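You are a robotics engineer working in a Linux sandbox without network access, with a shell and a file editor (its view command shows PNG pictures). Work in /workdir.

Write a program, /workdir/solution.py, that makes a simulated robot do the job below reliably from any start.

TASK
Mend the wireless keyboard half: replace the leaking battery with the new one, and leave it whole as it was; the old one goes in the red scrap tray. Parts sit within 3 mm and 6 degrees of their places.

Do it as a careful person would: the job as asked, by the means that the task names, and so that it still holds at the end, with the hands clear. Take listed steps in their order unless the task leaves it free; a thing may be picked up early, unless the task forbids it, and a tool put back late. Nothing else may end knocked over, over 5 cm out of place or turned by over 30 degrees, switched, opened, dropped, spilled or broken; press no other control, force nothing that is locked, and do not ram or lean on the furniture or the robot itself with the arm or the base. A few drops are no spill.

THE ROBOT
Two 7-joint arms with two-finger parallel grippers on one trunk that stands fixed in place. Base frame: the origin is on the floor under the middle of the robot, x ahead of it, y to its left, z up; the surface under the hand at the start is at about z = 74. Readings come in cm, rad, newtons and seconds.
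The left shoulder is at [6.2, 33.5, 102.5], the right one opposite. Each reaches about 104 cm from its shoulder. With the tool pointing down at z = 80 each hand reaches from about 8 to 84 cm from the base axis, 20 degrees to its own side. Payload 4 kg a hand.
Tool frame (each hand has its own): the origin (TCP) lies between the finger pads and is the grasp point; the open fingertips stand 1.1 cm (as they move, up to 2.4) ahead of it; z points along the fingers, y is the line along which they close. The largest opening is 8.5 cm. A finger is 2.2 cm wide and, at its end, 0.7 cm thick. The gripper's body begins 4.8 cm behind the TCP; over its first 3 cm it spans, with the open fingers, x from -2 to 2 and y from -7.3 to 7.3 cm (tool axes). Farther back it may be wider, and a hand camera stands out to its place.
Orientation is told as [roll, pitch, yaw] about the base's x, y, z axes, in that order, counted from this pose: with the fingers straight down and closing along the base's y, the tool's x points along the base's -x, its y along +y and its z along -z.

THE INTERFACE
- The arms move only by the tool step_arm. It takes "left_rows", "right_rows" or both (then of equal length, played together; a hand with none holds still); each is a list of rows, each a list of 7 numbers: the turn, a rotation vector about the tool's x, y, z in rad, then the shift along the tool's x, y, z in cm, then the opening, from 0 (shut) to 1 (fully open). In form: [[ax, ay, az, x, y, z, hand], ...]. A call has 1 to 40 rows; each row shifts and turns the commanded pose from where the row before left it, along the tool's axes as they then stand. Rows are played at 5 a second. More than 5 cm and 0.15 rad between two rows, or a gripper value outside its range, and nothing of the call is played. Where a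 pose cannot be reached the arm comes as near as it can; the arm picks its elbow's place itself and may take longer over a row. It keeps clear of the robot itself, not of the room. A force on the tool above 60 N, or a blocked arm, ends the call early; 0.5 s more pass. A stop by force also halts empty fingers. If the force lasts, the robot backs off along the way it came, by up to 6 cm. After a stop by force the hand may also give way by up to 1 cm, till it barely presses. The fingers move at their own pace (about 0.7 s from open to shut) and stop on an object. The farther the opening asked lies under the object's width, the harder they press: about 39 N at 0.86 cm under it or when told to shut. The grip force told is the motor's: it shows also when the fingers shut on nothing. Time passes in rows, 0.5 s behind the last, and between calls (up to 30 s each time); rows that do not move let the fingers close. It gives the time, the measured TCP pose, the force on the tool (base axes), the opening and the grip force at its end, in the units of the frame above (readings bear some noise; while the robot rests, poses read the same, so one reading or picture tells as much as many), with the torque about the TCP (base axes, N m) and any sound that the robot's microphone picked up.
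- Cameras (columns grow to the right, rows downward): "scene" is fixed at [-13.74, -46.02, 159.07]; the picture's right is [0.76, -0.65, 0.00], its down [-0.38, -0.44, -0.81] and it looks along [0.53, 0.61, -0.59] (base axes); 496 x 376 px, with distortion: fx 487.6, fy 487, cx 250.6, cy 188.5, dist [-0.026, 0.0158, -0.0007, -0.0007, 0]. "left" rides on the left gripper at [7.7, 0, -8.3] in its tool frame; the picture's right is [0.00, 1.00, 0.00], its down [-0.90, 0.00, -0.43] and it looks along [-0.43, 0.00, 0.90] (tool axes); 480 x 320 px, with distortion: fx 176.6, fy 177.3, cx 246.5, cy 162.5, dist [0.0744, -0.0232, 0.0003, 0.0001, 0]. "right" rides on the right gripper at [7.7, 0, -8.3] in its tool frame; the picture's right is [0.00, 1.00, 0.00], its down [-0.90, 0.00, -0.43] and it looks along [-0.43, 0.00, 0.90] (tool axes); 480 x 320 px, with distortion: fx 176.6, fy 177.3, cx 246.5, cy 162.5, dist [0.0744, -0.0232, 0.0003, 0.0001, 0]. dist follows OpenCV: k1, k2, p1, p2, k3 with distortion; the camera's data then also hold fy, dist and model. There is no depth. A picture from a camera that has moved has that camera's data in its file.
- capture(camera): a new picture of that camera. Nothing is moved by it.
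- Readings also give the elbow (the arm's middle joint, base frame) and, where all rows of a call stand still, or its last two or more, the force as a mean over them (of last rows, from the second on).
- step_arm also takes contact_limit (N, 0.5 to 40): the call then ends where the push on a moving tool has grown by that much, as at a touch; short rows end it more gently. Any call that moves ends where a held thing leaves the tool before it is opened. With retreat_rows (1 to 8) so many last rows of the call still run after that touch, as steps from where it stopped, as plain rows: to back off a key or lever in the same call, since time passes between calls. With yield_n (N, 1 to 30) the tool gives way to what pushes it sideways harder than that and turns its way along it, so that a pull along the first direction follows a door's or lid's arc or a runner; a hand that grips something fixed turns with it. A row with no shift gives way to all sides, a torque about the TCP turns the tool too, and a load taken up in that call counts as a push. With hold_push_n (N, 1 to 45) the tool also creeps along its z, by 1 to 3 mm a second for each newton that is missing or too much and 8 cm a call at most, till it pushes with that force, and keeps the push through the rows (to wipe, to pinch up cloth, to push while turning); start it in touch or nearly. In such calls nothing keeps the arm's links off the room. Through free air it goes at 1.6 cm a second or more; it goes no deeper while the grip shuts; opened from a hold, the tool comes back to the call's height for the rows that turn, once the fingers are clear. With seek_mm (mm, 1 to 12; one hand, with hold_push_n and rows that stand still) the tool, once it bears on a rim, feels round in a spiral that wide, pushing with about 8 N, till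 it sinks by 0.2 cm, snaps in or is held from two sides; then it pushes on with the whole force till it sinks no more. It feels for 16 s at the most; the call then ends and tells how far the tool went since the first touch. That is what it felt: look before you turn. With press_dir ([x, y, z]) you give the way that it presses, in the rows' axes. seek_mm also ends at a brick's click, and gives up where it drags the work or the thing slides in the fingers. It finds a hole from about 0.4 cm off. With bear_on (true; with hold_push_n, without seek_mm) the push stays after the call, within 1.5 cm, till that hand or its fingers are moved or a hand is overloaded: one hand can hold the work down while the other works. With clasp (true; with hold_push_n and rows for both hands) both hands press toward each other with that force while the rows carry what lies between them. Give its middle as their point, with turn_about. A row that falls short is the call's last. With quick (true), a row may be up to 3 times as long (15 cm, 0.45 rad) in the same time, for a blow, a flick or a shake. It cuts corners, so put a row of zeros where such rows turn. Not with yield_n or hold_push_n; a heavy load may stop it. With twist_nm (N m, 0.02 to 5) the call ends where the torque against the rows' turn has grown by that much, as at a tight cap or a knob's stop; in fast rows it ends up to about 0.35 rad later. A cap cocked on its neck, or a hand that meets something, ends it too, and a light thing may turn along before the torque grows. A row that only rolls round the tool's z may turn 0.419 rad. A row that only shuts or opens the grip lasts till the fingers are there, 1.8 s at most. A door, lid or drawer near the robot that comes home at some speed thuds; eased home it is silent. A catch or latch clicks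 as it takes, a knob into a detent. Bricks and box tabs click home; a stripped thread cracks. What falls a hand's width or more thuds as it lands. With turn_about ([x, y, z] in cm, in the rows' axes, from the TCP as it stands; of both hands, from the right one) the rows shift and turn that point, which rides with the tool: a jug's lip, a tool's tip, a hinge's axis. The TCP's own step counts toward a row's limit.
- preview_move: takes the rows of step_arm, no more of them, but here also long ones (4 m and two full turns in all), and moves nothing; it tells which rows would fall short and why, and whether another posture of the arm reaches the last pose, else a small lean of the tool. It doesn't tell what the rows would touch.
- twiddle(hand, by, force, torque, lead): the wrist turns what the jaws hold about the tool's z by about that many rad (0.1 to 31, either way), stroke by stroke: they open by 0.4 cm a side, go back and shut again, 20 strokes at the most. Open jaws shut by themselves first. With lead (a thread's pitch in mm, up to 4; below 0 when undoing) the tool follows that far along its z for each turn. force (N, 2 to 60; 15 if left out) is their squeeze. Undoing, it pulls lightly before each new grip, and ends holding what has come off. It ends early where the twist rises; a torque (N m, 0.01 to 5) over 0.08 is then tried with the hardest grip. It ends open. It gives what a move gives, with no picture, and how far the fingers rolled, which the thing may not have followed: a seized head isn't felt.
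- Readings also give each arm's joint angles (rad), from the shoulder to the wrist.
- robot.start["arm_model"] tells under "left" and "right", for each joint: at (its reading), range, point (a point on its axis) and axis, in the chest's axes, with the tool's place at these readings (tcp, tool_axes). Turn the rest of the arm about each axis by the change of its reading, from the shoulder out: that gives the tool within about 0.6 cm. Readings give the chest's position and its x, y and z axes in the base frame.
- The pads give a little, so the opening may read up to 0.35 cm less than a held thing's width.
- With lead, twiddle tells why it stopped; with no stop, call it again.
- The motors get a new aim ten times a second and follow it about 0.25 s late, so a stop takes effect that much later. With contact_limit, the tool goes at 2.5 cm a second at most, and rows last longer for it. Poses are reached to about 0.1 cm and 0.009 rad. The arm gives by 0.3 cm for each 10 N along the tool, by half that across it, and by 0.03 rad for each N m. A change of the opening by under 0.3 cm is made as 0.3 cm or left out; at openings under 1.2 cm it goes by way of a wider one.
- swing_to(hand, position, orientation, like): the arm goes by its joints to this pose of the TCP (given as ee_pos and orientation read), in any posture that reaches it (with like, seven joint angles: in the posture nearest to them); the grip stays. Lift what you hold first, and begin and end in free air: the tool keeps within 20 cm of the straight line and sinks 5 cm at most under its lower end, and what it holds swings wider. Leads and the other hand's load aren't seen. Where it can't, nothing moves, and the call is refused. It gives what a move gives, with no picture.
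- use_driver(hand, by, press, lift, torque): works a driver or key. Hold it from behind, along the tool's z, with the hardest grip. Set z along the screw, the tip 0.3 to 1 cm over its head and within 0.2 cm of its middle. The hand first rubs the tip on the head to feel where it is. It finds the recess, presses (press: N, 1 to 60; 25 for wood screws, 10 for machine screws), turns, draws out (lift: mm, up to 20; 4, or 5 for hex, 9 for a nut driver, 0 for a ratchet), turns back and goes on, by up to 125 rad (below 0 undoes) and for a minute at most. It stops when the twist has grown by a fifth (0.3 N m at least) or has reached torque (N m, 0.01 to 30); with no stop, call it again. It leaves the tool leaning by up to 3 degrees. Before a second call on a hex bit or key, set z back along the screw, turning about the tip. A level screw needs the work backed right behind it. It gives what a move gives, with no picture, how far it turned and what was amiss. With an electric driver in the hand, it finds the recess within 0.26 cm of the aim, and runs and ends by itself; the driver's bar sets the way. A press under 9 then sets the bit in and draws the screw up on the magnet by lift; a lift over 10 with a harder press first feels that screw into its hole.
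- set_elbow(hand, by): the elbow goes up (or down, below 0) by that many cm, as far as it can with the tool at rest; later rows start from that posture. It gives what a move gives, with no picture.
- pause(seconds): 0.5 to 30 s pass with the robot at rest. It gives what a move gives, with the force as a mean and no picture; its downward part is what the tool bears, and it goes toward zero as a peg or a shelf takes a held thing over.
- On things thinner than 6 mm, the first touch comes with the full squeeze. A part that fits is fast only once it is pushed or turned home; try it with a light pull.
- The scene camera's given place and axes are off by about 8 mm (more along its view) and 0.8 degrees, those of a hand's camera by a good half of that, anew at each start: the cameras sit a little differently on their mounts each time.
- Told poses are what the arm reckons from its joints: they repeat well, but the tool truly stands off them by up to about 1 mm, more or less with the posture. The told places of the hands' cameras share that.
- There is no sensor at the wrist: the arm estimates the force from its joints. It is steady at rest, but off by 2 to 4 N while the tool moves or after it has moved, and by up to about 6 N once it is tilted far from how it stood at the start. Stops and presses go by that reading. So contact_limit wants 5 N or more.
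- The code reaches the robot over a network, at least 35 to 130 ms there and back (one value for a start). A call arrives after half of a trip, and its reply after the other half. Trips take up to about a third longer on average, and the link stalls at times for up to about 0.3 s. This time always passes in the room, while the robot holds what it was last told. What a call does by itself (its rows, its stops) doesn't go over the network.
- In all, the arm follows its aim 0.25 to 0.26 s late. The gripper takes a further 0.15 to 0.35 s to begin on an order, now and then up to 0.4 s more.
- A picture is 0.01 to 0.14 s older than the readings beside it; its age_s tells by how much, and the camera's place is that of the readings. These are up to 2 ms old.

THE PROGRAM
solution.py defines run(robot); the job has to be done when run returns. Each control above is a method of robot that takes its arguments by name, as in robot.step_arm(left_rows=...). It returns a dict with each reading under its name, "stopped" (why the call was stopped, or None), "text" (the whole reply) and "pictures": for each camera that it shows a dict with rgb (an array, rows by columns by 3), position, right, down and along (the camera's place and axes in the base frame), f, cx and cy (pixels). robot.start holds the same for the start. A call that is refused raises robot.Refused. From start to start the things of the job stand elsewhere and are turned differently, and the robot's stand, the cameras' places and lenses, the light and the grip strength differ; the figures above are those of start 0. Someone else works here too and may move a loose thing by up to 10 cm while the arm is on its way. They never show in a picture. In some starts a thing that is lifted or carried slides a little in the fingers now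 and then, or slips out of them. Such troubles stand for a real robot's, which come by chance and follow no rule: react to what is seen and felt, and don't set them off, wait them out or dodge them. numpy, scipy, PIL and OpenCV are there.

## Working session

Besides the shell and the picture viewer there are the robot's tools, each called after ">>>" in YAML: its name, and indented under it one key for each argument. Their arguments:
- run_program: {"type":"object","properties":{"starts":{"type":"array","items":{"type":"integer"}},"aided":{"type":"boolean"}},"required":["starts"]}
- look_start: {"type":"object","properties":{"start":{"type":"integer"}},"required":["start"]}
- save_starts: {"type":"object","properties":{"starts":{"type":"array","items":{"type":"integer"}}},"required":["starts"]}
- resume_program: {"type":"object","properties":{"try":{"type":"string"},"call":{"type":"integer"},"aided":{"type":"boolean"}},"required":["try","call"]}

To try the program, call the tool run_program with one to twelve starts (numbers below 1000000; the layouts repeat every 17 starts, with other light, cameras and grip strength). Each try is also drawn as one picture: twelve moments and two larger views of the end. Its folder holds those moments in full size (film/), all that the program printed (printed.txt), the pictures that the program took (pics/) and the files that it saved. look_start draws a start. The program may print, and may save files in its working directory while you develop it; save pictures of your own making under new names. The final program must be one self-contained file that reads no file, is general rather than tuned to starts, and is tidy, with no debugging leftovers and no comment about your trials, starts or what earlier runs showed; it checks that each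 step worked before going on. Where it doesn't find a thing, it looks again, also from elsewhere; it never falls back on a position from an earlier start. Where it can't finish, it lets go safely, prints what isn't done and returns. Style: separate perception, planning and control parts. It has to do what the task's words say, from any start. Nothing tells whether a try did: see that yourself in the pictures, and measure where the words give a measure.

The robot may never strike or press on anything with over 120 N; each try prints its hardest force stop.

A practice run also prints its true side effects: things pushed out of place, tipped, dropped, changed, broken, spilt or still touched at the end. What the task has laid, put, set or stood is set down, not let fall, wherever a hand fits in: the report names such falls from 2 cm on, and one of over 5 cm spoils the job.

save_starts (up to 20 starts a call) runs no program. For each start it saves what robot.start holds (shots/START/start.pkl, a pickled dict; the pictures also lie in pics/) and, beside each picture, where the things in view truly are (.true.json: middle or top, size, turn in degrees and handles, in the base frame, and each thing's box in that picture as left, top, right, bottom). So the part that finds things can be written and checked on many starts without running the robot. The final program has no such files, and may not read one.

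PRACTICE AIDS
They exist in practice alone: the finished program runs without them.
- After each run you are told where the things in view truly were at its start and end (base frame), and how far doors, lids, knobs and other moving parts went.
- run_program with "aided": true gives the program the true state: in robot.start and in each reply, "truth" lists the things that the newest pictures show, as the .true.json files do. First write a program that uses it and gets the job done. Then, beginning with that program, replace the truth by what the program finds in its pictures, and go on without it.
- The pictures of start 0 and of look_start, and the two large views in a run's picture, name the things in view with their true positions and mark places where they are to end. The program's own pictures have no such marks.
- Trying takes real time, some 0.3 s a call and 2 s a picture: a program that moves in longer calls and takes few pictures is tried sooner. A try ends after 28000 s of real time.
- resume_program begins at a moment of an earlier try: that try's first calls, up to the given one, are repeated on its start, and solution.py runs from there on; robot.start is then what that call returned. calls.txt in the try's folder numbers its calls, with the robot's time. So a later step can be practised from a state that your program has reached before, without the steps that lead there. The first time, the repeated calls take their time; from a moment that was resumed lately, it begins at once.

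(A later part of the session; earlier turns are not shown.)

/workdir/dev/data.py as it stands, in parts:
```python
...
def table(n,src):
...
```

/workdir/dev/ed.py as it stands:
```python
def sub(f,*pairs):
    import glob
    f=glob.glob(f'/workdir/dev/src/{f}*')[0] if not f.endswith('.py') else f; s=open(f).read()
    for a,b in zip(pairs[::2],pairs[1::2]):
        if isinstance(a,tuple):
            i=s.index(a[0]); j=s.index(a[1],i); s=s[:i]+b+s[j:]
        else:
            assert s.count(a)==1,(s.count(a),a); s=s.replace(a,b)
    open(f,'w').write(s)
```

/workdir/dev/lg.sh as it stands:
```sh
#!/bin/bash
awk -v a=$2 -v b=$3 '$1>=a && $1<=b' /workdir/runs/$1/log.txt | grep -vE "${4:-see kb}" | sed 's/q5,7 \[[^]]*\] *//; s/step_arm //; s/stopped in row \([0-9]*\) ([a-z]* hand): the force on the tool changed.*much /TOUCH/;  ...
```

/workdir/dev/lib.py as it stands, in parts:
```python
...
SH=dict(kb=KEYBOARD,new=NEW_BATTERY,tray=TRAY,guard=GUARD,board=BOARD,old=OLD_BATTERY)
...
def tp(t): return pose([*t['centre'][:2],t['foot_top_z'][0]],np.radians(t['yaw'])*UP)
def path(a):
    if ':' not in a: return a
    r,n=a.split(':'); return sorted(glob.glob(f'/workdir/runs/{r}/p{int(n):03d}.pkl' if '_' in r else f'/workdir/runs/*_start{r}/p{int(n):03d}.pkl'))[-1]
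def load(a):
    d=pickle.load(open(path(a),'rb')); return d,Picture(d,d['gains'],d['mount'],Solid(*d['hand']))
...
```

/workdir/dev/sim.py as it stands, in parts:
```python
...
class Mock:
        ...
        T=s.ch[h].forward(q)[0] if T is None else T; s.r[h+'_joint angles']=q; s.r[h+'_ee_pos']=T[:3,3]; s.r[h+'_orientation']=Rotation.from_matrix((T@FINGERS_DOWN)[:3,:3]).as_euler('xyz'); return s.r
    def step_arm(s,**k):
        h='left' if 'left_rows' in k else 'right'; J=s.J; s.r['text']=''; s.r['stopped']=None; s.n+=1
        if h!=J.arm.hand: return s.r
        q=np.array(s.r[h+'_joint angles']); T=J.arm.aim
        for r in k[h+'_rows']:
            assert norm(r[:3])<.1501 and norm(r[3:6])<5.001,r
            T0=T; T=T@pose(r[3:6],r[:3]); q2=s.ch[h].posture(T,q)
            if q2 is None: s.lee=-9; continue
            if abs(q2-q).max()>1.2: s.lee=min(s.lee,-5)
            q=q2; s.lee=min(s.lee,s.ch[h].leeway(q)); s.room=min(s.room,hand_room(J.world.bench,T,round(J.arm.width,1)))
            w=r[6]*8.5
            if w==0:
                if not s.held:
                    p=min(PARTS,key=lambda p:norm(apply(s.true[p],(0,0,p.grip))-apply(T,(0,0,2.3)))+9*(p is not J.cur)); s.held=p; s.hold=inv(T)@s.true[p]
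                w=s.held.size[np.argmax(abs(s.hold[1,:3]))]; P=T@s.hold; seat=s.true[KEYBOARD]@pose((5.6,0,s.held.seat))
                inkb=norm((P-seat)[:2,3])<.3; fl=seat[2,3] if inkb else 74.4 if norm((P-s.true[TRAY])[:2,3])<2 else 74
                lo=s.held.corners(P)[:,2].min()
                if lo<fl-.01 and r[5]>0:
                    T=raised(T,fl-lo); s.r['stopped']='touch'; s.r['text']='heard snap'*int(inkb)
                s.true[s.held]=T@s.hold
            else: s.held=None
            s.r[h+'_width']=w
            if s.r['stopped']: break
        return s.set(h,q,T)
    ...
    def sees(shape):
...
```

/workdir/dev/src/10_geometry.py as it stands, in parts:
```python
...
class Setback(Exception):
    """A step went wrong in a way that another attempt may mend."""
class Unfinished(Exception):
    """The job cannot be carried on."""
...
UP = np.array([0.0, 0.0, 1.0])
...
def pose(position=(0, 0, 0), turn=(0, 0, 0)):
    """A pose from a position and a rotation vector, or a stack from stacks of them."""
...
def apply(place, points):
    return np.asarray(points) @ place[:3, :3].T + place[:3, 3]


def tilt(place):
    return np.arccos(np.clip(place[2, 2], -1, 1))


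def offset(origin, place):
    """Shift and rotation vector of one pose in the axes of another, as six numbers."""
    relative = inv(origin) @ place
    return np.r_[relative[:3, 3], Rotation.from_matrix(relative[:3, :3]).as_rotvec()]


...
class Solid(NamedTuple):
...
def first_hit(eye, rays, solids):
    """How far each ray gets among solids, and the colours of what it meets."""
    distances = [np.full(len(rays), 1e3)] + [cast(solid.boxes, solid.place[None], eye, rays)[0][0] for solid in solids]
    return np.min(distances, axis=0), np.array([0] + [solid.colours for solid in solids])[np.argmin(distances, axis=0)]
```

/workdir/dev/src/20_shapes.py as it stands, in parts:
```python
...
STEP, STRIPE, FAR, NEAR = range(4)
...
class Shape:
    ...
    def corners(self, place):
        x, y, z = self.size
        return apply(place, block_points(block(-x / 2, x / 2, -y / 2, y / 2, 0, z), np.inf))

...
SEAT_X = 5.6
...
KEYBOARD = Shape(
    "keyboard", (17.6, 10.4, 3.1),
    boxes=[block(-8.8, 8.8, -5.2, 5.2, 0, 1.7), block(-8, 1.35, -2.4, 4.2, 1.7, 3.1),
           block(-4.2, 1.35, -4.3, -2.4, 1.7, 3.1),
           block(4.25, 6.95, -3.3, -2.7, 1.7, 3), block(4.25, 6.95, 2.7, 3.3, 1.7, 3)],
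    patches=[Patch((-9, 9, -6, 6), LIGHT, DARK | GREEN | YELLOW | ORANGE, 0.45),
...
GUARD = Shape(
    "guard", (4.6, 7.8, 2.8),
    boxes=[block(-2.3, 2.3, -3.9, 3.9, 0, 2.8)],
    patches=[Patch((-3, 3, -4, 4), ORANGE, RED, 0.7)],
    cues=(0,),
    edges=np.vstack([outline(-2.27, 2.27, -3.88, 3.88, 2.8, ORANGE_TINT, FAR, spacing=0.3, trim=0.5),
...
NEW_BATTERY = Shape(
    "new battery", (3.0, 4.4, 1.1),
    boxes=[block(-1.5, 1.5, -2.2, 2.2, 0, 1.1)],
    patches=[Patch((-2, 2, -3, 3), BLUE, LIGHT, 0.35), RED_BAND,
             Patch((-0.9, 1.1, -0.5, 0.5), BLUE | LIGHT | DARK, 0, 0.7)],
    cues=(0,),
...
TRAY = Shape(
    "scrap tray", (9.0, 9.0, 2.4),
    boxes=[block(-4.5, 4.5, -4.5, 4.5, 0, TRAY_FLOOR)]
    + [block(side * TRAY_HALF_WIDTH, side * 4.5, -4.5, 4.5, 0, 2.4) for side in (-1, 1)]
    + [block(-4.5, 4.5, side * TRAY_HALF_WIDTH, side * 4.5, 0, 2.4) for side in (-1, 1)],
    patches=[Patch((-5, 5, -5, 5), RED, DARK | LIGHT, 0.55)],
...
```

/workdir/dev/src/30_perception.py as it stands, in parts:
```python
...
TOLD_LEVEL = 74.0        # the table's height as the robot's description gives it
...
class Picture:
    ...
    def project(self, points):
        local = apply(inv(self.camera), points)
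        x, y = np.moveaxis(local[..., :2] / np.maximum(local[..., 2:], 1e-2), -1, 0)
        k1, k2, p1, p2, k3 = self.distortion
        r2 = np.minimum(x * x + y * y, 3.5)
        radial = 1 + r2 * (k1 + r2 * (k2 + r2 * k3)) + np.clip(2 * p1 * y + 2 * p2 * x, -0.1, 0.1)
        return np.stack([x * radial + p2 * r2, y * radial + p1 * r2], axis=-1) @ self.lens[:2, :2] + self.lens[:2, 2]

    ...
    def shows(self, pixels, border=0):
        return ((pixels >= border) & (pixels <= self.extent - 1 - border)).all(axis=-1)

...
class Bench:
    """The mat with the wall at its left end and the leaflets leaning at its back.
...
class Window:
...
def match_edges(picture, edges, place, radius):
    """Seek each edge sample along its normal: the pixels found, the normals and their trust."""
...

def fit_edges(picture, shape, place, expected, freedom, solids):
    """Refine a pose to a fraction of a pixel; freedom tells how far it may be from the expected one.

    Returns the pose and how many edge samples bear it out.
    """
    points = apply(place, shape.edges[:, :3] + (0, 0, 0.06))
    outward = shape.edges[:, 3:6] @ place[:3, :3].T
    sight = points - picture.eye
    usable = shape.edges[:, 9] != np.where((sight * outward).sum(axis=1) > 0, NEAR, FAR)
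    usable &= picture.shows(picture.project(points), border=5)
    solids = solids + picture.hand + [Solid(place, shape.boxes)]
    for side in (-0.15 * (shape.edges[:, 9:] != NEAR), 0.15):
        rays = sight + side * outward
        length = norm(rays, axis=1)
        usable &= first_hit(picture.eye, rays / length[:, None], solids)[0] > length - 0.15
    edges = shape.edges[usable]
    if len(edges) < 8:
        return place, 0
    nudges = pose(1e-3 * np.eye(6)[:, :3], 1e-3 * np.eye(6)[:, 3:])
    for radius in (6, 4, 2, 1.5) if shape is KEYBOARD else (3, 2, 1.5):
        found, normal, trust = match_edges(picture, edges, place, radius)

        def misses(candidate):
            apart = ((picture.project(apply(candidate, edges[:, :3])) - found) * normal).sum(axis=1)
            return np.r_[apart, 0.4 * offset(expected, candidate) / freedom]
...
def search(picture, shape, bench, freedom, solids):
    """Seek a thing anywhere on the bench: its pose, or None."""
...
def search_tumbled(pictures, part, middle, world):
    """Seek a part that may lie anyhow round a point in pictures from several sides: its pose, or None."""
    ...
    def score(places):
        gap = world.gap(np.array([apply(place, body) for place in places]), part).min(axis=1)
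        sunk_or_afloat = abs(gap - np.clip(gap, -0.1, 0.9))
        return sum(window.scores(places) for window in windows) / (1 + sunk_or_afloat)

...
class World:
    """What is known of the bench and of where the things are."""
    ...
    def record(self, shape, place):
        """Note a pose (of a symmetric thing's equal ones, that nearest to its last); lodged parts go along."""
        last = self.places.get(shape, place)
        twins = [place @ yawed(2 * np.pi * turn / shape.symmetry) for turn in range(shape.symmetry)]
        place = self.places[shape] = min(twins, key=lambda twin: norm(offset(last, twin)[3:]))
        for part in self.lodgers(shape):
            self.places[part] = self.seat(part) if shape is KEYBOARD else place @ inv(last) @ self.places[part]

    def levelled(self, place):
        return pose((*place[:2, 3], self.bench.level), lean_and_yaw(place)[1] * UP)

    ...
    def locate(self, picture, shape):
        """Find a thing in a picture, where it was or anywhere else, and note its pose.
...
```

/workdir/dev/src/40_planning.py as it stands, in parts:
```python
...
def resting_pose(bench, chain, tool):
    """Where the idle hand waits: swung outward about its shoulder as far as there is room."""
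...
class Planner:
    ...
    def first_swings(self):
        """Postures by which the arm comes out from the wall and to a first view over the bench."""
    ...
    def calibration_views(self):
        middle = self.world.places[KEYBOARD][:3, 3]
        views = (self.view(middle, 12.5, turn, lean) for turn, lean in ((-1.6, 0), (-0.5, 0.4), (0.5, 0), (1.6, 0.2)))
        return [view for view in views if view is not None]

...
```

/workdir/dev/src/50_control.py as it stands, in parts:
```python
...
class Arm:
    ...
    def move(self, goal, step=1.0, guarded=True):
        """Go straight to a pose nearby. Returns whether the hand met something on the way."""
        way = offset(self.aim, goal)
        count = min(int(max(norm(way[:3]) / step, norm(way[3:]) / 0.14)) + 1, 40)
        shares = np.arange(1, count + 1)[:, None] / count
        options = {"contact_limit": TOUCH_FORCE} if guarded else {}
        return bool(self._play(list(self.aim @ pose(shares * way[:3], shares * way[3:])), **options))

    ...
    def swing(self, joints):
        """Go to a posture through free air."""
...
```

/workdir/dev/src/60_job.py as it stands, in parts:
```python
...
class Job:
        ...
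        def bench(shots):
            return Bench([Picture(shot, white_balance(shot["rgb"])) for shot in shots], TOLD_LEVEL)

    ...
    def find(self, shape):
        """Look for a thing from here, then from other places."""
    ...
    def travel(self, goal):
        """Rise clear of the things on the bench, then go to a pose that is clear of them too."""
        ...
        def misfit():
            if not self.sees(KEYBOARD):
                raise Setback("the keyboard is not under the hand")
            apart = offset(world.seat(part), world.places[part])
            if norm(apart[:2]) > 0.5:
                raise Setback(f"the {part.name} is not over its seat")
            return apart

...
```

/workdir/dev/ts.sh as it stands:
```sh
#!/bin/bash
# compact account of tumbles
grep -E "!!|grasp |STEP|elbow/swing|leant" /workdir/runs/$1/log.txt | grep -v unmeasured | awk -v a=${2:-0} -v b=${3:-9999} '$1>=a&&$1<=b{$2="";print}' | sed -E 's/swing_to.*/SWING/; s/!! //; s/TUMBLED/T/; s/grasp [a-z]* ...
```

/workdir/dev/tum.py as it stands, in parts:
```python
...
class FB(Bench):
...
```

View /workdir/dev/m.png

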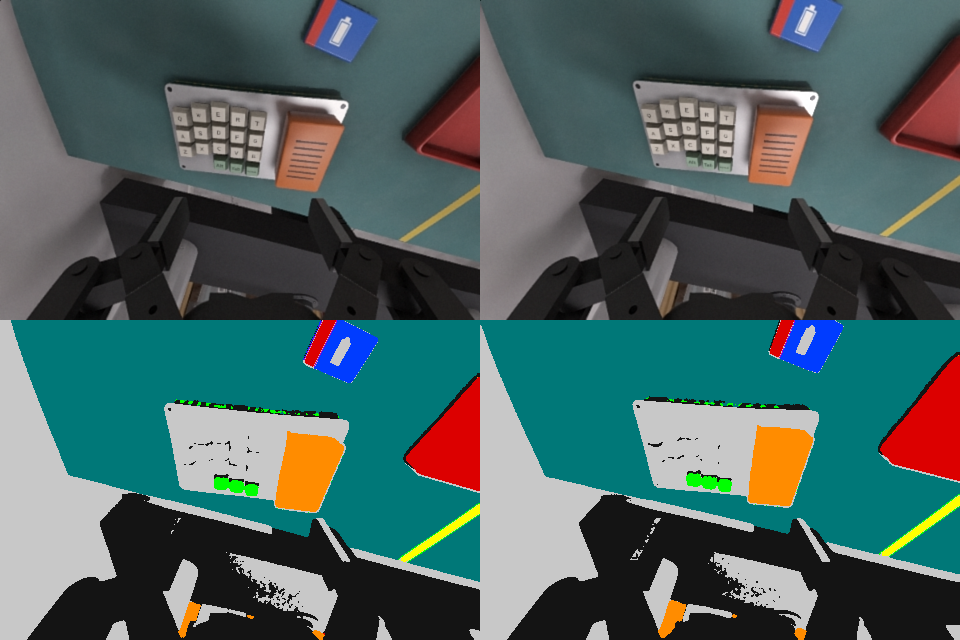

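```bash
cd /workdir/dev && export OMP_NUM_THREADS=1 OPENBLAS_NUM_THREADS=1; cat > felt.py <<'E'
exec(open('/workdir/dev/lib.py').read())
import re
R={}
for L in sorted(glob.glob('/workdir/runs/0[12]*/log.txt')):
    ls=open(L).read().split('\n'); cnt=0
    for i,l in enumerate(ls):
        if 'put/insert/move' in l and i+1<len(ls) and ' hold ' in ls[i+1]:
            n=int(ls[i+1].split()[0]); d=pickle.load(open(os.path.dirname(L)+f'/p{n:03d}.pkl','rb'))
            if d.get('first') is None or d['held'] not in d['truth']: continue
            cnt+=1
            if cnt>8: break
            sh=SH[d['held']]; felt=(d['hand'][0]@inv(d['first']))[2,3]-d['level']-sh.seat
            t=d['truth'][d['held']]; true=t['centre'][2]-sh.size[2]/2-74-sh.seat
            m=re.search(r'seat \[(.*)\]',ls[i+1]); vis=float(m.group(1).split()[2]) if m else np.nan
            R.setdefault(d['held'],[]).append((true,felt,vis,L.split('/')[-2],n))
for k,v in R.items():
    a=np.array([x[:3] for x in v]); print(k,len(a),'felt-true',np.percentile(a[:,1]-a[:,0],[0,5,50,95,100]),'vis-true',np.nanpercentile(a[:,2]-a[:,0],[0,5,50,95,100]))
    print('  true sorted',np.round(np.sort(a[:,0]),2)[::max(1,len(a)//30)])
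    print('  odd',[(x[3],x[4],np.round(x[:3],2).tolist()) for x in v if abs(x[1]-x[0])>.15][:8])
E
python3 felt.py; grep -h SLID ../runs/0[12]*/log.txt | sed 's/ err.*//; s/  */ /g' | cut -c1-80 | head -30
```

```text
new 24 felt-true [-0.07 -0.05 -0.03  0.05  0.22] vis-true [-0.28 -0.15  0.05  0.23  0.24]
  true sorted [0.05 0.05 0.05 0.05 0.05 0.05 0.05 0.05 0.05 0.05 0.05 0.05 0.05 0.05 0.05 0.05 0.05 0.05 0.05 0.15 0.25 0.35 0.35 0.35]
  odd [('018_start2', 121, [0.05, 0.27, 0.18])]
board 26 felt-true [-0.02 -0.02  0.02  0.39  0.4 ] vis-true [-0.06 -0.01  0.08  0.32  0.32]
  true sorted [0.13 0.13 0.13 0.13 0.13 0.13 0.13 0.13 0.13 0.13 0.13 0.13 0.13 0.13 0.13 0.13 0.13 0.13 0.13 0.32 0.43 0.52 0.52 0.52 0.52 0.52]
  odd [('016_start0', 133, [0.52, 0.93, 0.64]), ('016_start0', 136, [0.52, 0.93, 0.61]), ('016_start0', 174, [0.13, 0.36, 0.45]), ('016_start0', 177, [0.32, 0.57, 0.6]), ('016_start0', 195, [0.13, 0.33, 0.37]), ('016_start0', 198, [0.13, 0.36, 0.4]), ('016_start2', 192, [0.13, 0.45, 0.42]), ('016_start2', 195, [0.13, 0.47, 0.43])]
guard 13 felt-true [0.01 0.01 0.04 0.12 0.19] vis-true [-0.11 -0.09  0.01  0.13  0.2 ]
  true sorted [0.1 0.1 0.1 0.1 0.1 0.1 0.1 0.1 0.1 0.1 0.1 0.1 0.1]
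  odd [('015_start1', 219, [0.1, 0.29, 0.3])]
107 164 hold new [-0.15 0.29 -0.28 -2.23 1.17 0.09]
116 175 hold new [ 0.19 0.17 0.06 -0.47 0.21 0.5 ]
118 177 hold new [ 0.02 -0.29 0.17 3.59 -0.53 -0.61]
 30 54 hold guard [ 0. -0.04 -0.45 0.49 0.13 -0.13]
 59 91 hold old [-0.01 0.54 -0.55 -1.71 0.06 -0.01]
 62 94 hold old [-0.04 0.42 -0.48 -1.58 -0.04 0.25]
 46 72 hold board [ 0.02 -0.04 0.26 -0.2 -0.08 -0.18]
128 178 hold board [ 0.03 -0.01 -0.33 -0.93 -0.25 -0.19]
 47 74 hold board [ 0.04 0.03 0.32 -0.49 0.08 -0.04]
 47 74 hold board [ 0.02 -0.04 0.27 -0.16 0.03 0.09]
322 569 hold board [-0.01 -0. 0.27 -3.39 -0.03 -0.12]
 45 70 hold board [-0. -0.03 0.27 0.35 -0.17 0.05]
 43 66 hold board [ 0.03 0.03 0.5 3.19 -0.82 0.05]
 47 80 hold board [ 0.04 -0.04 0.24 -0.24 0.88 -0.36]
 47 70 hold board [ 0. -0.03 0.27 0.44 0.08 -0.03]
113 163 hold new [ 0.27 -0.02 0.03 -0.18 -1.37 0.92]
 68 116 hold old [-0.3 0.15 0.18 -2.26 -0.34 0.43]
 90 145 hold new [ 0.14 -0.04 0.2 -1.17 -0.65 0.5 ]
 66 100 hold old [ 0.22 0.12 -0.01 -2.18 0. -0.34]
117 167 hold new [-0.17 0.05 -0.26 -0.12 -0.79 -0.42]
 65 108 hold old [ 0.32 0.08 -0.04 2.4 -0.62 0.14]
 95 147 hold new [ 0.24 -0.06 -0.18 2.04 -0.02 0.4 ]
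 58 103 hold board [ 0.08 -0.12 -0.33 0.17 0. -1.26]
 86 128 hold board [-0.14 -0.13 -0.17 -0.65 0.34 -0.13]
```

```bash
cd /workdir/dev && export OMP_NUM_THREADS=1 OPENBLAS_NUM_THREADS=1; cp -r src bak/src_021; python3 - <<'E'
from ed import sub
sub('30', ('def fit_edges(', '    if len(edges) < 8:'), '''def visible_edges(picture, shape, place, solids):
    """The edge samples of a thing that a picture shows plainly."""
    points = apply(place, shape.edges[:, :3] + (0, 0, 0.06))
    outward = shape.edges[:, 3:6] @ place[:3, :3].T
    sight = points - picture.eye
    usable = shape.edges[:, 9] != np.where((sight * outward).sum(axis=1) > 0, NEAR, FAR)
    usable &= picture.shows(picture.project(points), border=5)
    solids = solids + picture.hand + [Solid(place, shape.boxes)]
    for side in (-0.15 * (shape.edges[:, 9:] != NEAR), 0.15):
        rays = sight + side * outward
        length = norm(rays, axis=1)
        usable &= first_hit(picture.eye, rays / length[:, None], solids)[0] > length - 0.15
    return shape.edges[usable]


def fit_edges(picture, shape, place, expected, freedom, solids):
    """Refine a pose to a fraction of a pixel; freedom tells how far it may be from the expected one.

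    Returns the pose and how many edge samples bear it out.
    """
    edges = visible_edges(picture, shape, place, solids)
''')
E
cat > cal.py <<'E'
exec(open('/workdir/dev/lib.py').read())
old_cal=calibrate
def calibrate(pictures, sightings):
    if len(pictures) < 3:
        raise Setback("the keyboard was seen too seldom")
    samples = []
    for picture, sighting in zip(pictures, sightings):
        edges = visible_edges(picture, KEYBOARD, sighting, [Solid(sighting @ pose((SEAT_X, 0, GUARD.seat)), GUARD.boxes)])
        samples.append((edges[:, :3], *match_edges(picture, edges, sighting, 1.5)))

    def unpack(x):
        return pose(x[:3], x[3:6]), sightings[0] @ pose(x[6:9], x[9:12]), x[12:].reshape(-1, 3)

    def pixel_misses(x):
        mount, keyboard, arm_errors = unpack(x)
        misses = []
        for picture, error, (points, found, normal, trust) in zip(pictures, arm_errors, samples):
            apparent = picture.camera @ inv(picture.told @ mount) @ pose(error) @ keyboard
            misses.append(trust * ((picture.project(apply(apparent, points)) - found) * normal).sum(axis=1))
        return np.concatenate(misses)

    def misses(x, weights):
        keyboard = unpack(x)[1]
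        return np.r_[pixel_misses(x) * weights, x[:3] / 0.5, x[3:6] / SR, x[12:] / SA,
                     keyboard[:2, 2] / 0.003, (keyboard[2, 3] - TOLD_LEVEL) / 0.15]

    solution = np.zeros(12 + 3 * len(pictures))
    for scale in (np.inf, 1, 0.5, 0.4):
        weights = WP / np.hypot(1, pixel_misses(solution) / scale)
        solution = least_squares(misses, solution, args=(weights,)).x
    return (*unpack(solution)[:2], abs(solution[12:]).max(), np.mean(abs(pixel_misses(solution))))
D=[]
for L in sorted(glob.glob('/workdir/runs/0[12]*/log.txt')):
    if L.split('/')[-2]<'014': continue
    ls=open(L).read().split('\n'); ns=[]
    for l in ls:
        if 'READY' in l or 'agree' in l: break
        if 'see kb err' in l: ns.append(int(l.split()[0]))
    if len(ns)<4: continue
    P=[];S=[];w=None
    for n in ns[:5]:
        d,p=load(os.path.dirname(L)+f'/p{n:03d}.pkl')
        if w is None:
            b=Bench.__new__(Bench); b.level,b.frame,b.depth=d['level'],d['frame'],d['depth']; w=World(b); T=tp(d['truth']['kb'])
        if w.locate(p,KEYBOARD): P.append(p);S.append(w.places[KEYBOARD])
    D.append((L.split('/')[-2],P,S,T))
def e(T,k): o=offset(T,k); return np.r_[o[:2],k[2,3]-74,np.degrees(o[5])]
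import re
src=open('src/30_perception.py').read()
E=[]
for name,P,S,T in D:
    try: E.append(e(T,old_cal(P[1:],S[1:])[1]))
    except Setback: print('old fails',name)
print('old',np.mean(E,0),np.std(E,0),abs(np.array(E)).max(0))
for WP,SR,SA,first in ((1,.008,.04,0),(1,.008,.04,1),(1,.015,.02,0),(.5,.008,.02,0),(2,.008,.02,0),(1,.008,.01,0)):
    E=[];X=[];t=time.time()
    for name,P,S,T in D:
        m,k,a,r=calibrate(P[first:],S[first:]); E.append(e(T,k)); X.append((a,r))
    print(WP,SR,SA,first,np.mean(E,0),np.std(E,0),abs(np.array(E)).max(0),np.max(X,0),len(D),round((time.time()-t)/len(D),1))
E
timeout 550 python3 cal.py
```

```text
old fails 021_start14
old fails 021_start4
old [ 0.02 -0.03  0.03  0.06] [0.14 0.11 0.06 0.43] [0.25 0.2  0.17 1.03]
1 0.008 0.04 0 [ 0.01 -0.03  0.01  0.12] [0.14 0.11 0.04 0.24] [0.25 0.21 0.08 0.66] [0.04 0.15] 29 0.2
1 0.008 0.04 1 [ 0.   -0.03  0.01  0.06] [0.14 0.11 0.04 0.33] [0.25 0.2  0.09 0.8 ] [0.04 0.15] 29 0.2
1 0.015 0.02 0 [ 0.01 -0.03  0.02  0.16] [0.14 0.1  0.06 0.26] [0.25 0.2  0.16 0.62] [0.02 0.16] 29 0.2
0.5 0.008 0.02 0 [ 0.01 -0.03  0.01  0.1 ] [0.14 0.11 0.04 0.24] [0.25 0.2  0.1  0.7 ] [0.01 0.18] 29 0.2
2 0.008 0.02 0 [ 0.01 -0.03  0.02  0.17] [0.14 0.1  0.06 0.25] [0.25 0.2  0.18 0.63] [0.04 0.15] 29 0.2
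1 0.008 0.01 0 [ 0.01 -0.03  0.02  0.14] [0.14 0.1  0.07 0.24] [0.25 0.2  0.21 0.66] [0.01 0.17] 29 0.2
```

```bash
cd /workdir/dev && python3 - <<'E'
from ed import sub
sub('30', ('def calibrate(', 'class World:'), '''def calibrate(pictures, sightings):
    """Find the camera's true mount from pictures of the keyboard and its apparent pose in each.

    Returns the mount and the keyboard's pose, which also gives the height of the table.
    """
    if len(pictures) < 4:
        raise Setback("the keyboard was seen too seldom")
    samples = []
    for picture, sighting in zip(pictures, sightings):
        guard = Solid(sighting @ pose((SEAT_X, 0, GUARD.seat)), GUARD.boxes)
        edges = visible_edges(picture, KEYBOARD, sighting, [guard])
        samples.append((edges[:, :3], *match_edges(picture, edges, sighting, 1.5)))

    def unpack(x):
        """The mount, the keyboard, and the error of the arm's told position in each picture."""
        return pose(x[:3], x[3:6]), sightings[0] @ pose(x[6:9], x[9:12]), x[12:].reshape(-1, 3)

    def pixel_misses(x):
        mount, keyboard, errors = unpack(x)
        apart = []
        for picture, error, (points, found, normal, trust) in zip(pictures, errors, samples):
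            apparent = picture.camera @ inv(pose(error) @ picture.told @ mount) @ keyboard
            apart.append(trust * ((picture.project(apply(apparent, points)) - found) * normal).sum(axis=1))
        return np.concatenate(apart)

    def misses(x, weights):
        keyboard = unpack(x)[1]
        return np.r_[weights * pixel_misses(x), x[:3] / 0.5, x[3:6] / 0.008, x[12:] / 0.04,
                     keyboard[:2, 2] / 0.003, (keyboard[2, 3] - TOLD_LEVEL) / 0.15]

    solution = np.zeros(12 + 3 * len(pictures))
    for tolerance in (np.inf, 1, 0.5, 0.4):
        solution = least_squares(misses, solution, args=(1 / np.hypot(1, pixel_misses(solution) / tolerance),)).x
    if abs(pixel_misses(solution)).mean() > 0.6 or abs(solution[12:]).max() > 0.2:
        raise Setback("the views of the keyboard do not agree")
    return unpack(solution)[:2]


''')
sub('60', ('        for attempt in range(3):', '        world.record(KEYBOARD, world.levelled'), '''        pictures = self.calibrate_camera()
''', '''        world.record(KEYBOARD, world.levelled(keyboard))
        for shape in (TRAY, NEW_BATTERY):
            if not any(world.locate(picture, shape) for picture in reversed(pictures)):
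                self.find(shape)
''', '''        for shape in (TRAY, NEW_BATTERY):
            if not any(self.world.locate(picture, shape) for picture in pictures):
                self.find(shape)

    def calibrate_camera(self):
        """Look at the keyboard from several sides and map the bench anew. Returns the pictures."""
        arm, world, pictures = self.arm, self.world, []
        for _ in range(3):
            sightings = {}
            self.find(KEYBOARD)
            sightings[self.picture] = world.places[KEYBOARD]
            for view in self.planner.calibration_views():
                self.travel(view)
                if self.sees(KEYBOARD):
                    sightings[self.picture] = world.places[KEYBOARD]
            pictures += sightings
            with contextlib.suppress(Setback):
                arm.mount, keyboard = calibrate(list(sightings), list(sightings.values()))
                break
        else:
            raise Unfinished("the hand camera could not be calibrated")
        for picture in pictures:
            picture.mount = arm.mount
        world.bench = Bench(pictures, keyboard[2, 3])
        world.record(KEYBOARD, world.levelled(keyboard))
        return pictures
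''', '''        arm, world, bench = self.arm, self.world, self.world.bench
        self.idle.move(resting_pose(bench, self.idle.chain, self.idle.tool), step=4, guarded=False)
        for posture in self.planner.first_swings():
            arm.swing(posture)
''', '''        self.idle.move(resting_pose(self.world.bench, self.idle.chain, self.idle.tool), step=4, guarded=False)
        for posture in self.planner.first_swings():
            self.arm.swing(posture)
''',
'''            if arm.clicked or misfit()[2] < 0.17 + 0.13 * part.clicks:
                break
''', '''            if arm.clicked:
                break
            # The hand's height is the finer measure, unless the part has sagged in the fingers.
            seen, felt = misfit()[2], (arm.tool @ inv(self.first_hold))[2, 3] - world.bench.level - part.seat
            if (min(seen, felt) if by_feel else felt) < 0.17 + 0.13 * part.clicks:
                break
''')
sub('10','import functools\n','import contextlib\nimport functools\n')
E
cd ..; awk '$1>=105&&$1<=143' runs/021_start4/log.txt | grep -vE "see |CHECK" | sed 's/step_arm //; s/F \[[^]]*\]//; s/  */ /g; s/, / /g' | cut -c1-190
```

```text
105 176 find_tumbled/travel/follow [42.94 12.17 84.41] 151 w 0.0 q5,7 [-0.82 0.78] 
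106 178 set_elbow find_tumbled/travel/follow [42.94 12.22 84.46] 151 w 0.0 q5,7 [-0.71 0.68] 
107 180 find_tumbled/travel/follow [42.21 10.87 84.39] -166 w 0.0 q5,7 [-0.84 0.01] 
108 181 set_elbow find_tumbled/travel/follow [42.16 10.91 84.39] -166 w 0.0 q5,7 [-0.68 -0.13] 
109 183 find_tumbled/travel/follow [41.48 9.55 84.41] -123 w 0.0 q5,7 [-0.82 -0.8 ] 
110 184 set_elbow find_tumbled/travel/follow [41.45 9.62 84.43] -123 w 0.0 q5,7 [-0.71 -0.9 ] 
112 186 find_tumbled/travel/follow [34.86 14.01 85.21] -123 w 0.0 q5,7 [-0.61 -0.92] 
113 187 find_tumbled/travel/follow [29.96 17.27 85.89] -123 w 0.0 q5,7 [-0.53 -0.93] 
114 187 !! TUMBLED guard [-0.12 0.2 0.05] tilt 178 true 180 4s
114 187 grasp guard lean 55 axis 0 stance 90 tool 35 gap 0.65 final False
115 199 pick/travel/follow [31.79 15.87 85.23] -131 w 0.0 q5,7 [-0.55 -0.75] 
116 201 pick/travel/follow [33.69 14.48 84.54] -139 w 0.0 q5,7 [-0.58 -0.56] 
117 203 pick/travel/follow [35.4 13.08 84.0] -147 w 0.0 q5,7 [-0.62 -0.37] 
118 204 pick/travel/follow [37.27 11.75 83.37] -158 w 0.0 q5,7 [-0.67 -0.17] 
119 207 bring/pick/set_opening [37.25 11.75 83.38] -158 w 5.92 q5,7 [-0.67 -0.17] 
120 207 grasp guard lean 55 axis 0 stance 90 tool 35 gap 0.65 final False
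121 210 bring/pick/move [37.27 11.67 79.77] -158 w 5.92 q5,7 [-0.7 -0.14] 
123 212 bring/pick/move [37.27 11.67 77.62] -158 w 5.92 q5,7 [-0.72 -0.12] 
124 214 bring/pick/set_opening [37.27 11.66 77.65] -158 w 4.68 q5,7 [-0.72 -0.12] 
125 216 pick/rise/move [37.23 11.71 82.47] -158 w 4.68 q5,7 [-0.68 -0.16] 
126 216 !! hold unmeasured guard [ 0. 0. 0. -0. 0. 0.] err [ 0.17 0.01 0.07 -179.93 -0.16 -3.74] tilt 180 
127 220 carry/travel/follow [36.57 11.37 83.37] -147 w 4.68 q5,7 [-0.53 -0.5 ] 
128 222 carry/travel/follow [35.74 11.08 84.29] -145 w 4.68 q5,7 [-0.41 -0.75] 
129 223 carry/travel/follow [35.03 10.72 84.64] -148 w 4.68 q5,7 [-0.3 -0.96] 
130 225 set_elbow carry/travel/follow [35.03 10.8 84.64] -148 w 4.68 q5,7 [-0.2 -1.07] 
131 226 carry/travel/follow [34.37 10.36 84.76] -153 w 4.68 q5,7 [-0.1 -1.26] 
132 228 carry/travel/follow [33.67 10.22 84.5] -158 w 4.68 q5,7 [-0.03 -1.42] 
133 229 set_elbow carry/travel/follow [33.69 10.2 84.53] -158 w 4.68 q5,7 [ 0.09 -1.54] 
134 232 carry/travel/follow [33.05 9.86 84.34] -161 w 4.68 q5,7 [ 0.24 -1.8 ] 
135 234 carry/travel/follow [32.4 9.57 83.94] -162 w 4.68 q5,7 [ 0.55 -2.21] 
136 237 set_elbow carry/travel/follow [32.45 9.57 83.98] -162 w 4.68 q5,7 [ 1.03 -2.72] 
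137 238 carry/travel/follow [31.83 9.29 83.74] -160 w 4.68 q5,7 [ 1.15 -2.94] 
138 240 follow/rise/move [31.79 9.4 95.69] -160 w 4.68 q5,7 [ 1.01 -2.65] 
140 250 carry/travel/follow [31.02 8.17 89.54] -158 w 4.68 q5,7 [ 1.14 -2.93] 
141 252 follow/rise/move [31.06 8.17 101.59] -158 w 4.68 q5,7 [ 1.01 -2.59] 
142 252 !! CRASH ~^^^^^^
142 252 END cpu 49
```

```bash
cd /workdir && for s in 11 14 16; do dev/ts.sh 021_start$s | cut -c1-2600; echo; done; cat dev/tum.py
```

```text
24 STEP guard -;24 g0/0 a0>0 65F;39 DROP guard;40 MV guard;67 T guard [-0.0 0.1 0.0] 29:29;67 g17/12 a1>0 65F;116 T guard [-0.0 0.1 0. ] 0:0;116 STEP board -;116 g0/0 a0>0 65F;132 DROP board;159 T board [2.4 1.5 0.5] 169:5;159 g35/55 a0>90 65F;173 MV board;174 fingers did not shut on the X;195 T board [-0.0 0.2 0.0] 8:6;195 g5/12 a0>0 65F;236 T board [-0.1 0.3 -0.0] 0:0;236 STEP old tray;236 g0/0 a0>0 65T;250 DROP old;276 T old [-0.0 0.1 -0.0] 44:46;276 g20/24 a1>0 65T;326 T old [-0.0 0.2 0.1] 4:0;326 STEP new kb;326 g0/0 a0>0 65T;340 DROP new;371 T new [-0.0 0.1 0.1] 176:180;371 g31/55 a1>90 65F;388 DROP new;417 T new [-0.0 0.1 0.1] 178:180;417 g44/45 a0>90 65F;473 T new [-0.0 0.2 0.0] 90:90;484 g55/35 a0>0 65F;549 T new [0.0 0.2 0.0] 0:0;560 g0/0 a0>0 65T;588 STEP board kb;588 g0/0 a0>0 65T;593 MV board;594 X has moved;594 g0/0 a0>0 65T;608 DROP board;630 T board [0. 0.1 -0.0] 179:180;630 g1/0 a0>180 65F;680 T board [-0.1 0.1 -0.0] 179:180;691 g1/0 a0>180 65F;748 T board [-0. 0.1 -0.0] 179:180;759 g35/55 a0>90 65F;787 MV board;828 T board [0. 0.0 -0.0] 176:180;840 g42/45 a0>90 65F;876 MV board;905 T board [-0.1 0.0 -0. ] 177:180;905 g32/55 a0>90 65F;929 MV board;965 T board [0.0 0.3 0.0] 150:151;976 g25/35 a0>90 65F;997 MV board;1021 T board [0.0 0.1 0.0] 176:180;1032 g31/55 a0>90 65F;1066 MV board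;1097 T board [0.0 0.1 0.0] 178:180;1107 g34/55 a0>90 65F;1137 MV board;1173 T board [-0.0 0.2 0.0] 153:155;1184 g18/45 a0>90 65F;1206 MV board;1232 T board [-0.1 0.2 -0.0] 176:180;1244 g31/55 a0>90 65F;1277 MV board;1307 T board [0.0 0.1 0.0] 176:180;1318 g32/55 a0>90 65F;1326 MV board;1327 fingers did not shut on the X;1348 T board [-0.0 0.1 0.0] 179:180;1360 g36/55 a0>90 65F;1385 MV board;1386 Unfinished the X did not end in its place;

24 views of the keyboard do not agree;49 STEP guard -;49 g0/0 a0>0 65F;64 DROP guard;93 T guard [0.0 0.2 0.1] 177:180;93 g33/55 a0>90 65F;158 T guard [-0.0 0.1 0.0] 90:90;158 g45/45 a0>0 65F;211 T guard [-0. 0.1 0.1] 179:179;211 g34/55 a0>90 65F;276 T guard [-0.0 0.1 0.0] 91:90;276 g46/45 a0>0 65F;338 T guard [0.0 0.1 0.1] 178:180;338 g44/45 a0>90 65F;403 T guard [-0.1 0.1 0.0] 91:90;403 g46/45 a0>0 65F;464 T guard [0.0 0.1 0.1] 177:180;464 g42/45 a0>90 65F;529 T guard [-0.0 0.1 0.0] 91:90;529 g46/45 a0>0 65F;582 T guard [-0.0 0.1 0.1] 176:180;582 g46/45 a0>90 65F;647 T guard [-0.0 0.1 0.0] 91:90;647 g46/45 a0>0 65F;709 T guard [-0.0 0.2 0.4] 12:0;709 g12/0 a0>0 65F;724 MV guard;755 T guard [-0.0 0.1 0.0] 0:0;755 STEP board -;755 g1/0 a0>0 65F;761 g0/0 a0>0 65F;770 DROP board;797 T board [-0.0 0.1 0.0] 39:36;797 g15/24 a0>0 65F;847 T board [-0.0 0.2 -0.0] 0:0;847 STEP old tray;847 g0/0 a0>0 65T;861 DROP old;890 T old [-0.0 0.2 0.1] 37:39;890 g13/24 a1>0 65T;897 MV guard;939 T old [-0.5 0.6 0.4] 18:0;939 STEP new kb;939 g0/0 a0>0 65T;955 DROP new;984 T new [-0.0 0.1 0.0] 0:0;984 g0/0 a0>0 65T;1043 X did not go into its seat;1514 Unfinished the X did not go into its seat;1518 DROP new;1520 MV new;

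23 STEP guard -;23 g0/0 a0>0 65F;41 DROP guard;74 T guard [0.0 -0.0 0.0] 179:180;74 g44/45 a1>90 65F;134 T guard [0.1 -0.0 0.0] 91:90;134 g46/45 a1>0 65F;194 T guard [0.0 0. 0.0] 0:0;194 STEP board -;194 g0/0 a0>0 65F;211 DROP board;242 T board [0.1 0.0 0.1] 32:30;242 g20/12 a0>0 65F;300 T board [0.1 -0.0 0.0] 0:0;300 STEP old tray;300 g0/0 a0>0 65T;306 MV guard;314 DROP old;344 T old [0.0 -0.0 0.1] 44:42;344 g16/55 a1>0 65T;361 Dropped a part slipped out of the fingers;362 MV old;383 T old [0.1 0.0 0.0] 0:0;383 g0/0 a0>0 3T;390 hand met something over the X;391 g0/0 a0>0 3T;395 hand met something over the X;396 g0/0 a0>0 3T;400 hand met something over the X;401 g0/0 a0>0 3T;405 hand met something over the X;406 g0/0 a0>0 3T;410 hand met something over the X;411 g0/0 a0>0 3T;415 hand met something over the X;416 g0/0 a0>0 3T;421 hand met something over the X;422 g0/0 a0>0 3T;426 hand met something over the X;427 g0/0 a0>0 3T;431 hand met something over the X;432 g0/0 a0>0 3T;436 hand met something over the X;437 g0/0 a0>0 3T;441 hand met something over the X;442 g0/0 a0>0 3T;446 hand met something over the X;446 Unfinished the hand met something over the X;

# re-run the tumbled search on saved rounds: globs of t*.pkl
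exec(open('/workdir/dev/lib.py').read())
from multiprocessing import Pool
class FB(Bench):
    def __init__(s,d,seen):
        s.level=d['level']; s.frame=d['frame']; s.depth=d['depth']; s.seen=seen
        s.grid=np.stack(np.meshgrid(np.arange(5,125,.4),np.arange(-95,95,.4),[s.level],indexing="ij"),-1)[:,:,0]
def one(f):
    t=pickle.load(open(f,'rb')); L=[load(os.path.dirname(f)+f'/p{n:03d}.pkl') for n in t['pics']]; d=L[-1][0]; ps=[p for _,p in L]; sh=SH[t['part']]
    W=World(FB(d,t['seen'])); W.places={SH[k]:v for k,v in d['places'].items()}; T=d['truth'].get(t['part'],dict(centre=t['middle'],tilt=-1)); P=search_tumbled(ps,sh,t['middle'],W)
    s=f"{f[14:-4]} {t['part']} true {T['tilt']} off {norm((T['centre']-t['middle'])[:2]):.0f} "
    if P is not None:
        c=sh.corners(P).mean(0); ws=[Window(p,sh,c,norm(sh.size)/2+1.2,W.solids(sh),W.bench) for p in ps]
        s+=f"tilt {np.degrees(tilt(P)):.0f} {c-T['centre']} ev {np.array([w.scores(P[None])[0]/max(w.area(P),1) for w in ws])}"
        if sh is GUARD: U=min([P,P@sh.turned((0,np.pi,0))],key=tilt); s+=f" sup {np.array([fit_edges(p,sh,U,U,HELD,W.solids(sh))[1]/len(sh.edges) for p in ps])}"
    return s,[tile(p,p.project(np.array(T['centre'])),60,240,lab,[] if P is None else p.project(sh.corners(P))) for p,lab in zip((ps*4)[:4]+ps[:1],(0,0,0,0,1))]
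if __name__=='__main__':
    cv2.setNumThreads(1); A=[]
    for s,im in Pool(2).imap(one,[f for a in sys.argv[1:] for f in sorted(glob.glob(f'/workdir/runs/{a}.pkl'))]): print(' '.join(s.split())); A+=im
    save(A[:25])
```

```bash
cd /workdir/dev && export OMP_NUM_THREADS=1 OPENBLAS_NUM_THREADS=1; python3 tum.py 021_start14/t158 021_start14/t709 021_start11/t159 021_start11/t828; cd ..; dev/lg.sh 021_start16 383 396 'set_elbow|travel/follow|CHECK' 190; dev/lg.sh 021_start16 300 308 'CHECK' 190
```

```text
021_start14/t158 guard true 90 off 1 tilt 90 [-0.03 0.13 0.08] ev [0.9 0.92 0.9 0.92] sup [0.03 0.02 0.14 0.22]
021_start14/t709 guard true 0 off 0 tilt 12 [-0.06 0.28 0.46] ev [0.92 0.82 0.83 0.9 ] sup [0.59 0.55 0.4 0.58]
021_start11/t159 board true 5 off 0 tilt 169 [2.47 1.53 0.55] ev [0.88 0.9 0.51 0.59]
021_start11/t828 board true 180 off 4 tilt 176 [ 0. 0.04 -0.04] ev [2.31 2.47 2.43 2.26]
383 582 see old NOT FOUND loose 0.0s
383 582 !! TUMBLED old [0.17 0.06 0.09] tilt 0 true 0 4s
383 582 see tray err [ 0.03 0.07 0.04 0. -0. -0.13] tilt 0 0.1s
383 582 grasp old lean 0 axis 0 stance 0 tool 0 gap 0.3 final True
388 597 bring/pick/set_opening [55.36 11.22 82.61] 172 F [-0.1 1.2 -0.9] w 3.6 
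389 597 see old err [-0.06 -0.11 0.09 -0. -0. -1.22] tilt 0 0.1s
389 597 grasp old lean 0 axis 0 stance 0 tool 0 gap 0.3 final True
390 604 bring/pick/move [55.39 11.12 78.67] 171 F [1.1 1.0 0.2] w 3.6 TOUCH
390 604 !! Setback the hand met something over the leaking battery
391 604 see old err [ 0.01 -0.11 0.09 -0. -0. -0.28] tilt 0 0.1s
391 604 see tray err [ 0.03 -0.06 0.04 0. -0. -0.35] tilt 0 0.1s
391 604 grasp old lean 0 axis 0 stance 0 tool 0 gap 0.3 final True
392 611 travel/rise/move [55.28 11.14 82.57] 171 F [3.1 0.2 -1.8] w 3.6 
394 612 see old err [-0.08 -0.08 0.09 -0. -0. -1.8 ] tilt 0 0.1s
394 612 grasp old lean 0 axis 0 stance 0 tool 0 gap 0.3 final True
395 619 bring/pick/move [55.26 11.01 78.67] 171 F [1.4 0.9 1.2] w 3.6 TOUCH
395 619 !! Setback the hand met something over the leaking battery
396 619 see old err [ 0.04 -0.09 0.09 -0. -0. 0.68] tilt 0 0.1s
396 619 see tray err [ 0.04 -0.06 0.04 0. -0. -0.26] tilt 0 0.1s
396 619 grasp old lean 0 axis 0 stance 0 tool 0 gap 0.3 final True
300 460 !! TUMBLED board [ 0.16 -0.07 0.01] tilt 0 true 0 6s
300 460 STEP old tray
300 460 grasp old lean 0 axis 0 stance 0 tool 0 gap 0.65 final True
301 468 pick/travel/follow [48.71 15.92 83.51] -71 F [1.4 0.8 0.8] w 4.29 
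302 470 set_elbow pick/travel/follow [48.74 15.92 83.55] -71 F [1.0 1.3 -0.9] w 4.29 
303 471 pick/travel/follow [48.41 17.14 82.52] -28 F [2.1 0.9 0.1] w 4.29 
304 472 set_elbow pick/travel/follow [48.41 17.15 82.52] -28 F [0.4 0.6 0.3] w 4.29 
305 472 see kb err [-0.08 0.1 0.12 -0.3 0.02 0.09] tilt 0 0.1s
305 472 grasp old lean 0 axis 0 stance 0 tool 0 gap 0.65 final True
306 472 !! MOVED guard [44.4 8.5 75.4] -147.0 -> [40.1 5.0 75.4] -144.0 0
306 475 bring/pick/move [48.43 17.16 79.74] -28 F [2.7 0.4 0.5] w 4.29 
307 475 see kb err [-0.07 0.1 0.14 -0.07 0.1 0.14] tilt 0 0.1s
307 475 see guard err [-0.04 0.12 0.04 -0. 0. 0.05] tilt 0 0.9s
308 477 bring/pick/move [48.42 17.21 78.57] -28 F [1.5 0.1 0.6] w 4.29 
```

View /workdir/dev/m.png

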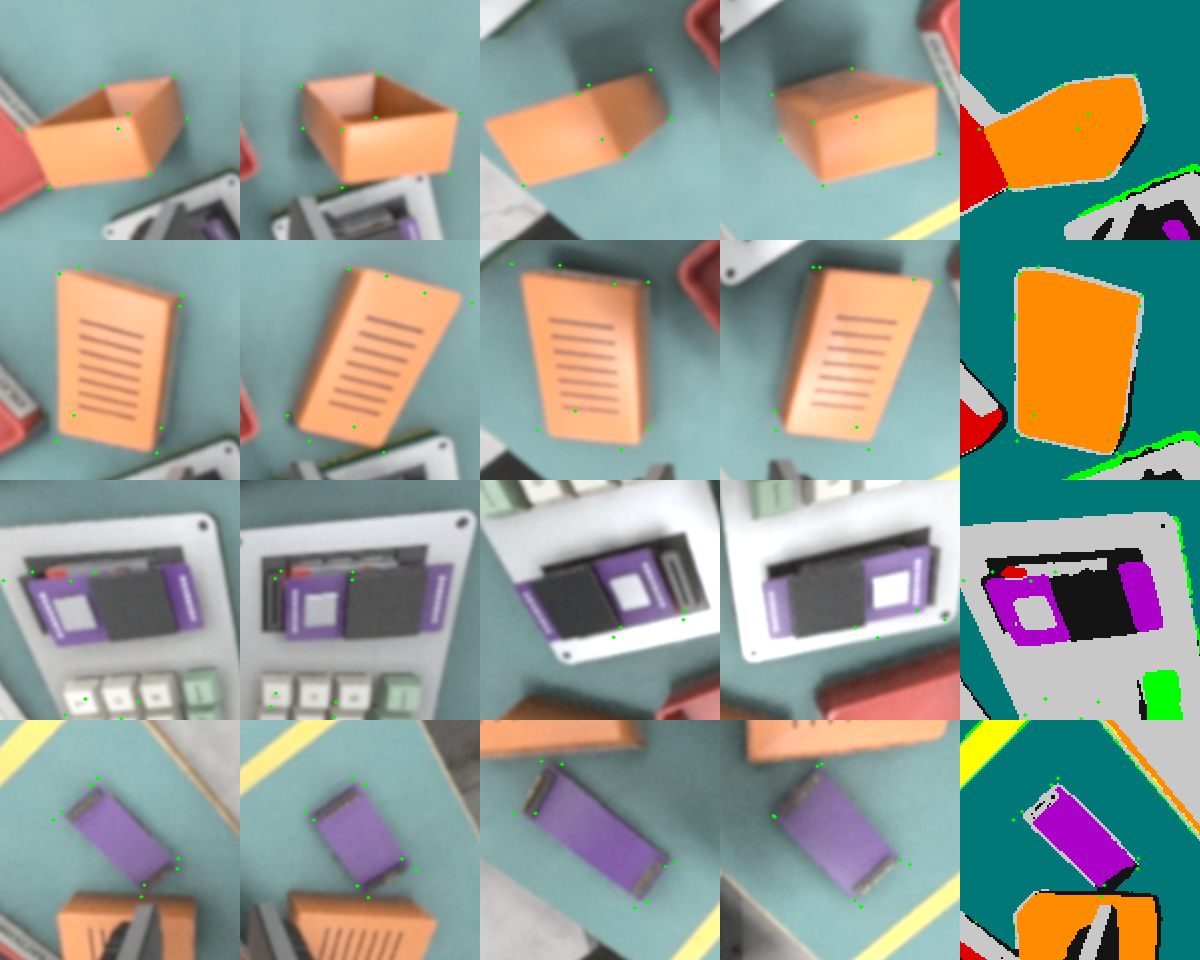

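```bash
cd /workdir/dev && export OMP_NUM_THREADS=1 OPENBLAS_NUM_THREADS=1; cat > tum2.py <<'E'
exec(open('/workdir/dev/tum.py').read().split("def one")[0])
_ev=evolve
for a in sys.argv[1:]:
    f=f'/workdir/runs/{a}.pkl'
    t=pickle.load(open(f,'rb')); L=[load(os.path.dirname(f)+f'/p{n:03d}.pkl') for n in t['pics']]; d=L[-1][0]; ps=[p for _,p in L]; sh=SH[t['part']]
    W=World(FB(d,t['seen'])); W.places={SH[k]:v for k,v in d['places'].items()}; T=d['truth'][t['part']]; TP=pose(np.array(T['centre'])-sh.size[2]/2*UP,np.radians(T['yaw'])*UP)
    out=[]
    def evolve(score,vary,places,scales):
        r=_ev(score,vary,places,scales); out.append(f"{score(r[None])[0]:.0f}/{score(TP[None])[0]:.0f}@{norm(sh.corners(r).mean(0)-T['centre']):.1f},{np.degrees(tilt(r)):.0f}"); return r
    search_tumbled(ps,sh,t['middle'],W); print(a,*out)
E
python3 tum2.py 021_start14/t709 021_start11/t159 021_start14/t939 020_start10/t242; ls ../runs/*/t*.pkl | wc -l
```

```text
021_start14/t709 201/320@1.8,156 183/320@1.9,24 252/320@1.1,168 247/320@1.6,144 236/320@0.5,10 215/320@1.3,161 1386/1363@0.4,178 1397/1363@0.5,11 1372/1363@0.4,2 1395/1363@0.1,1 1379/1363@0.6,18 1403/1363@0.5,168 1409/1363@0.6,167 1407/1363@0.5,12 1404/1363@0.6,15
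021_start11/t159 112/190@2.5,156 131/190@2.4,151 80/190@3.7,155 98/190@3.8,162 61/190@0.7,171 116/190@2.8,136 726/965@3.0,162 726/965@2.8,170 723/965@3.0,168 721/965@2.9,165 722/965@2.7,175 563/965@2.6,2 261/965@2.2,2 746/965@3.0,169 732/965@3.1,165
021_start14/t939 34/91@0.8,145 34/91@0.9,144 57/91@1.6,33 39/91@1.4,122 40/91@0.6,166 27/91@1.4,128 854/1045@1.2,28 888/1045@1.1,13 842/1045@1.2,19 892/1045@1.0,20 872/1045@1.2,22 531/1045@0.8,171 527/1045@0.8,164 810/1045@0.8,20 907/1045@0.9,18
020_start10/t242 9/-41@10.6,145 10/-41@9.5,132 10/-41@9.9,123 9/-41@9.3,131 10/-41@9.7,154 10/-41@10.7,152 92/0@10.1,135 92/0@10.4,137 93/0@10.1,133 93/0@10.0,132 92/0@10.1,131 14/0@10.8,39 47/0@9.9,51 93/0@9.9,128 94/0@10.1,133
66
```

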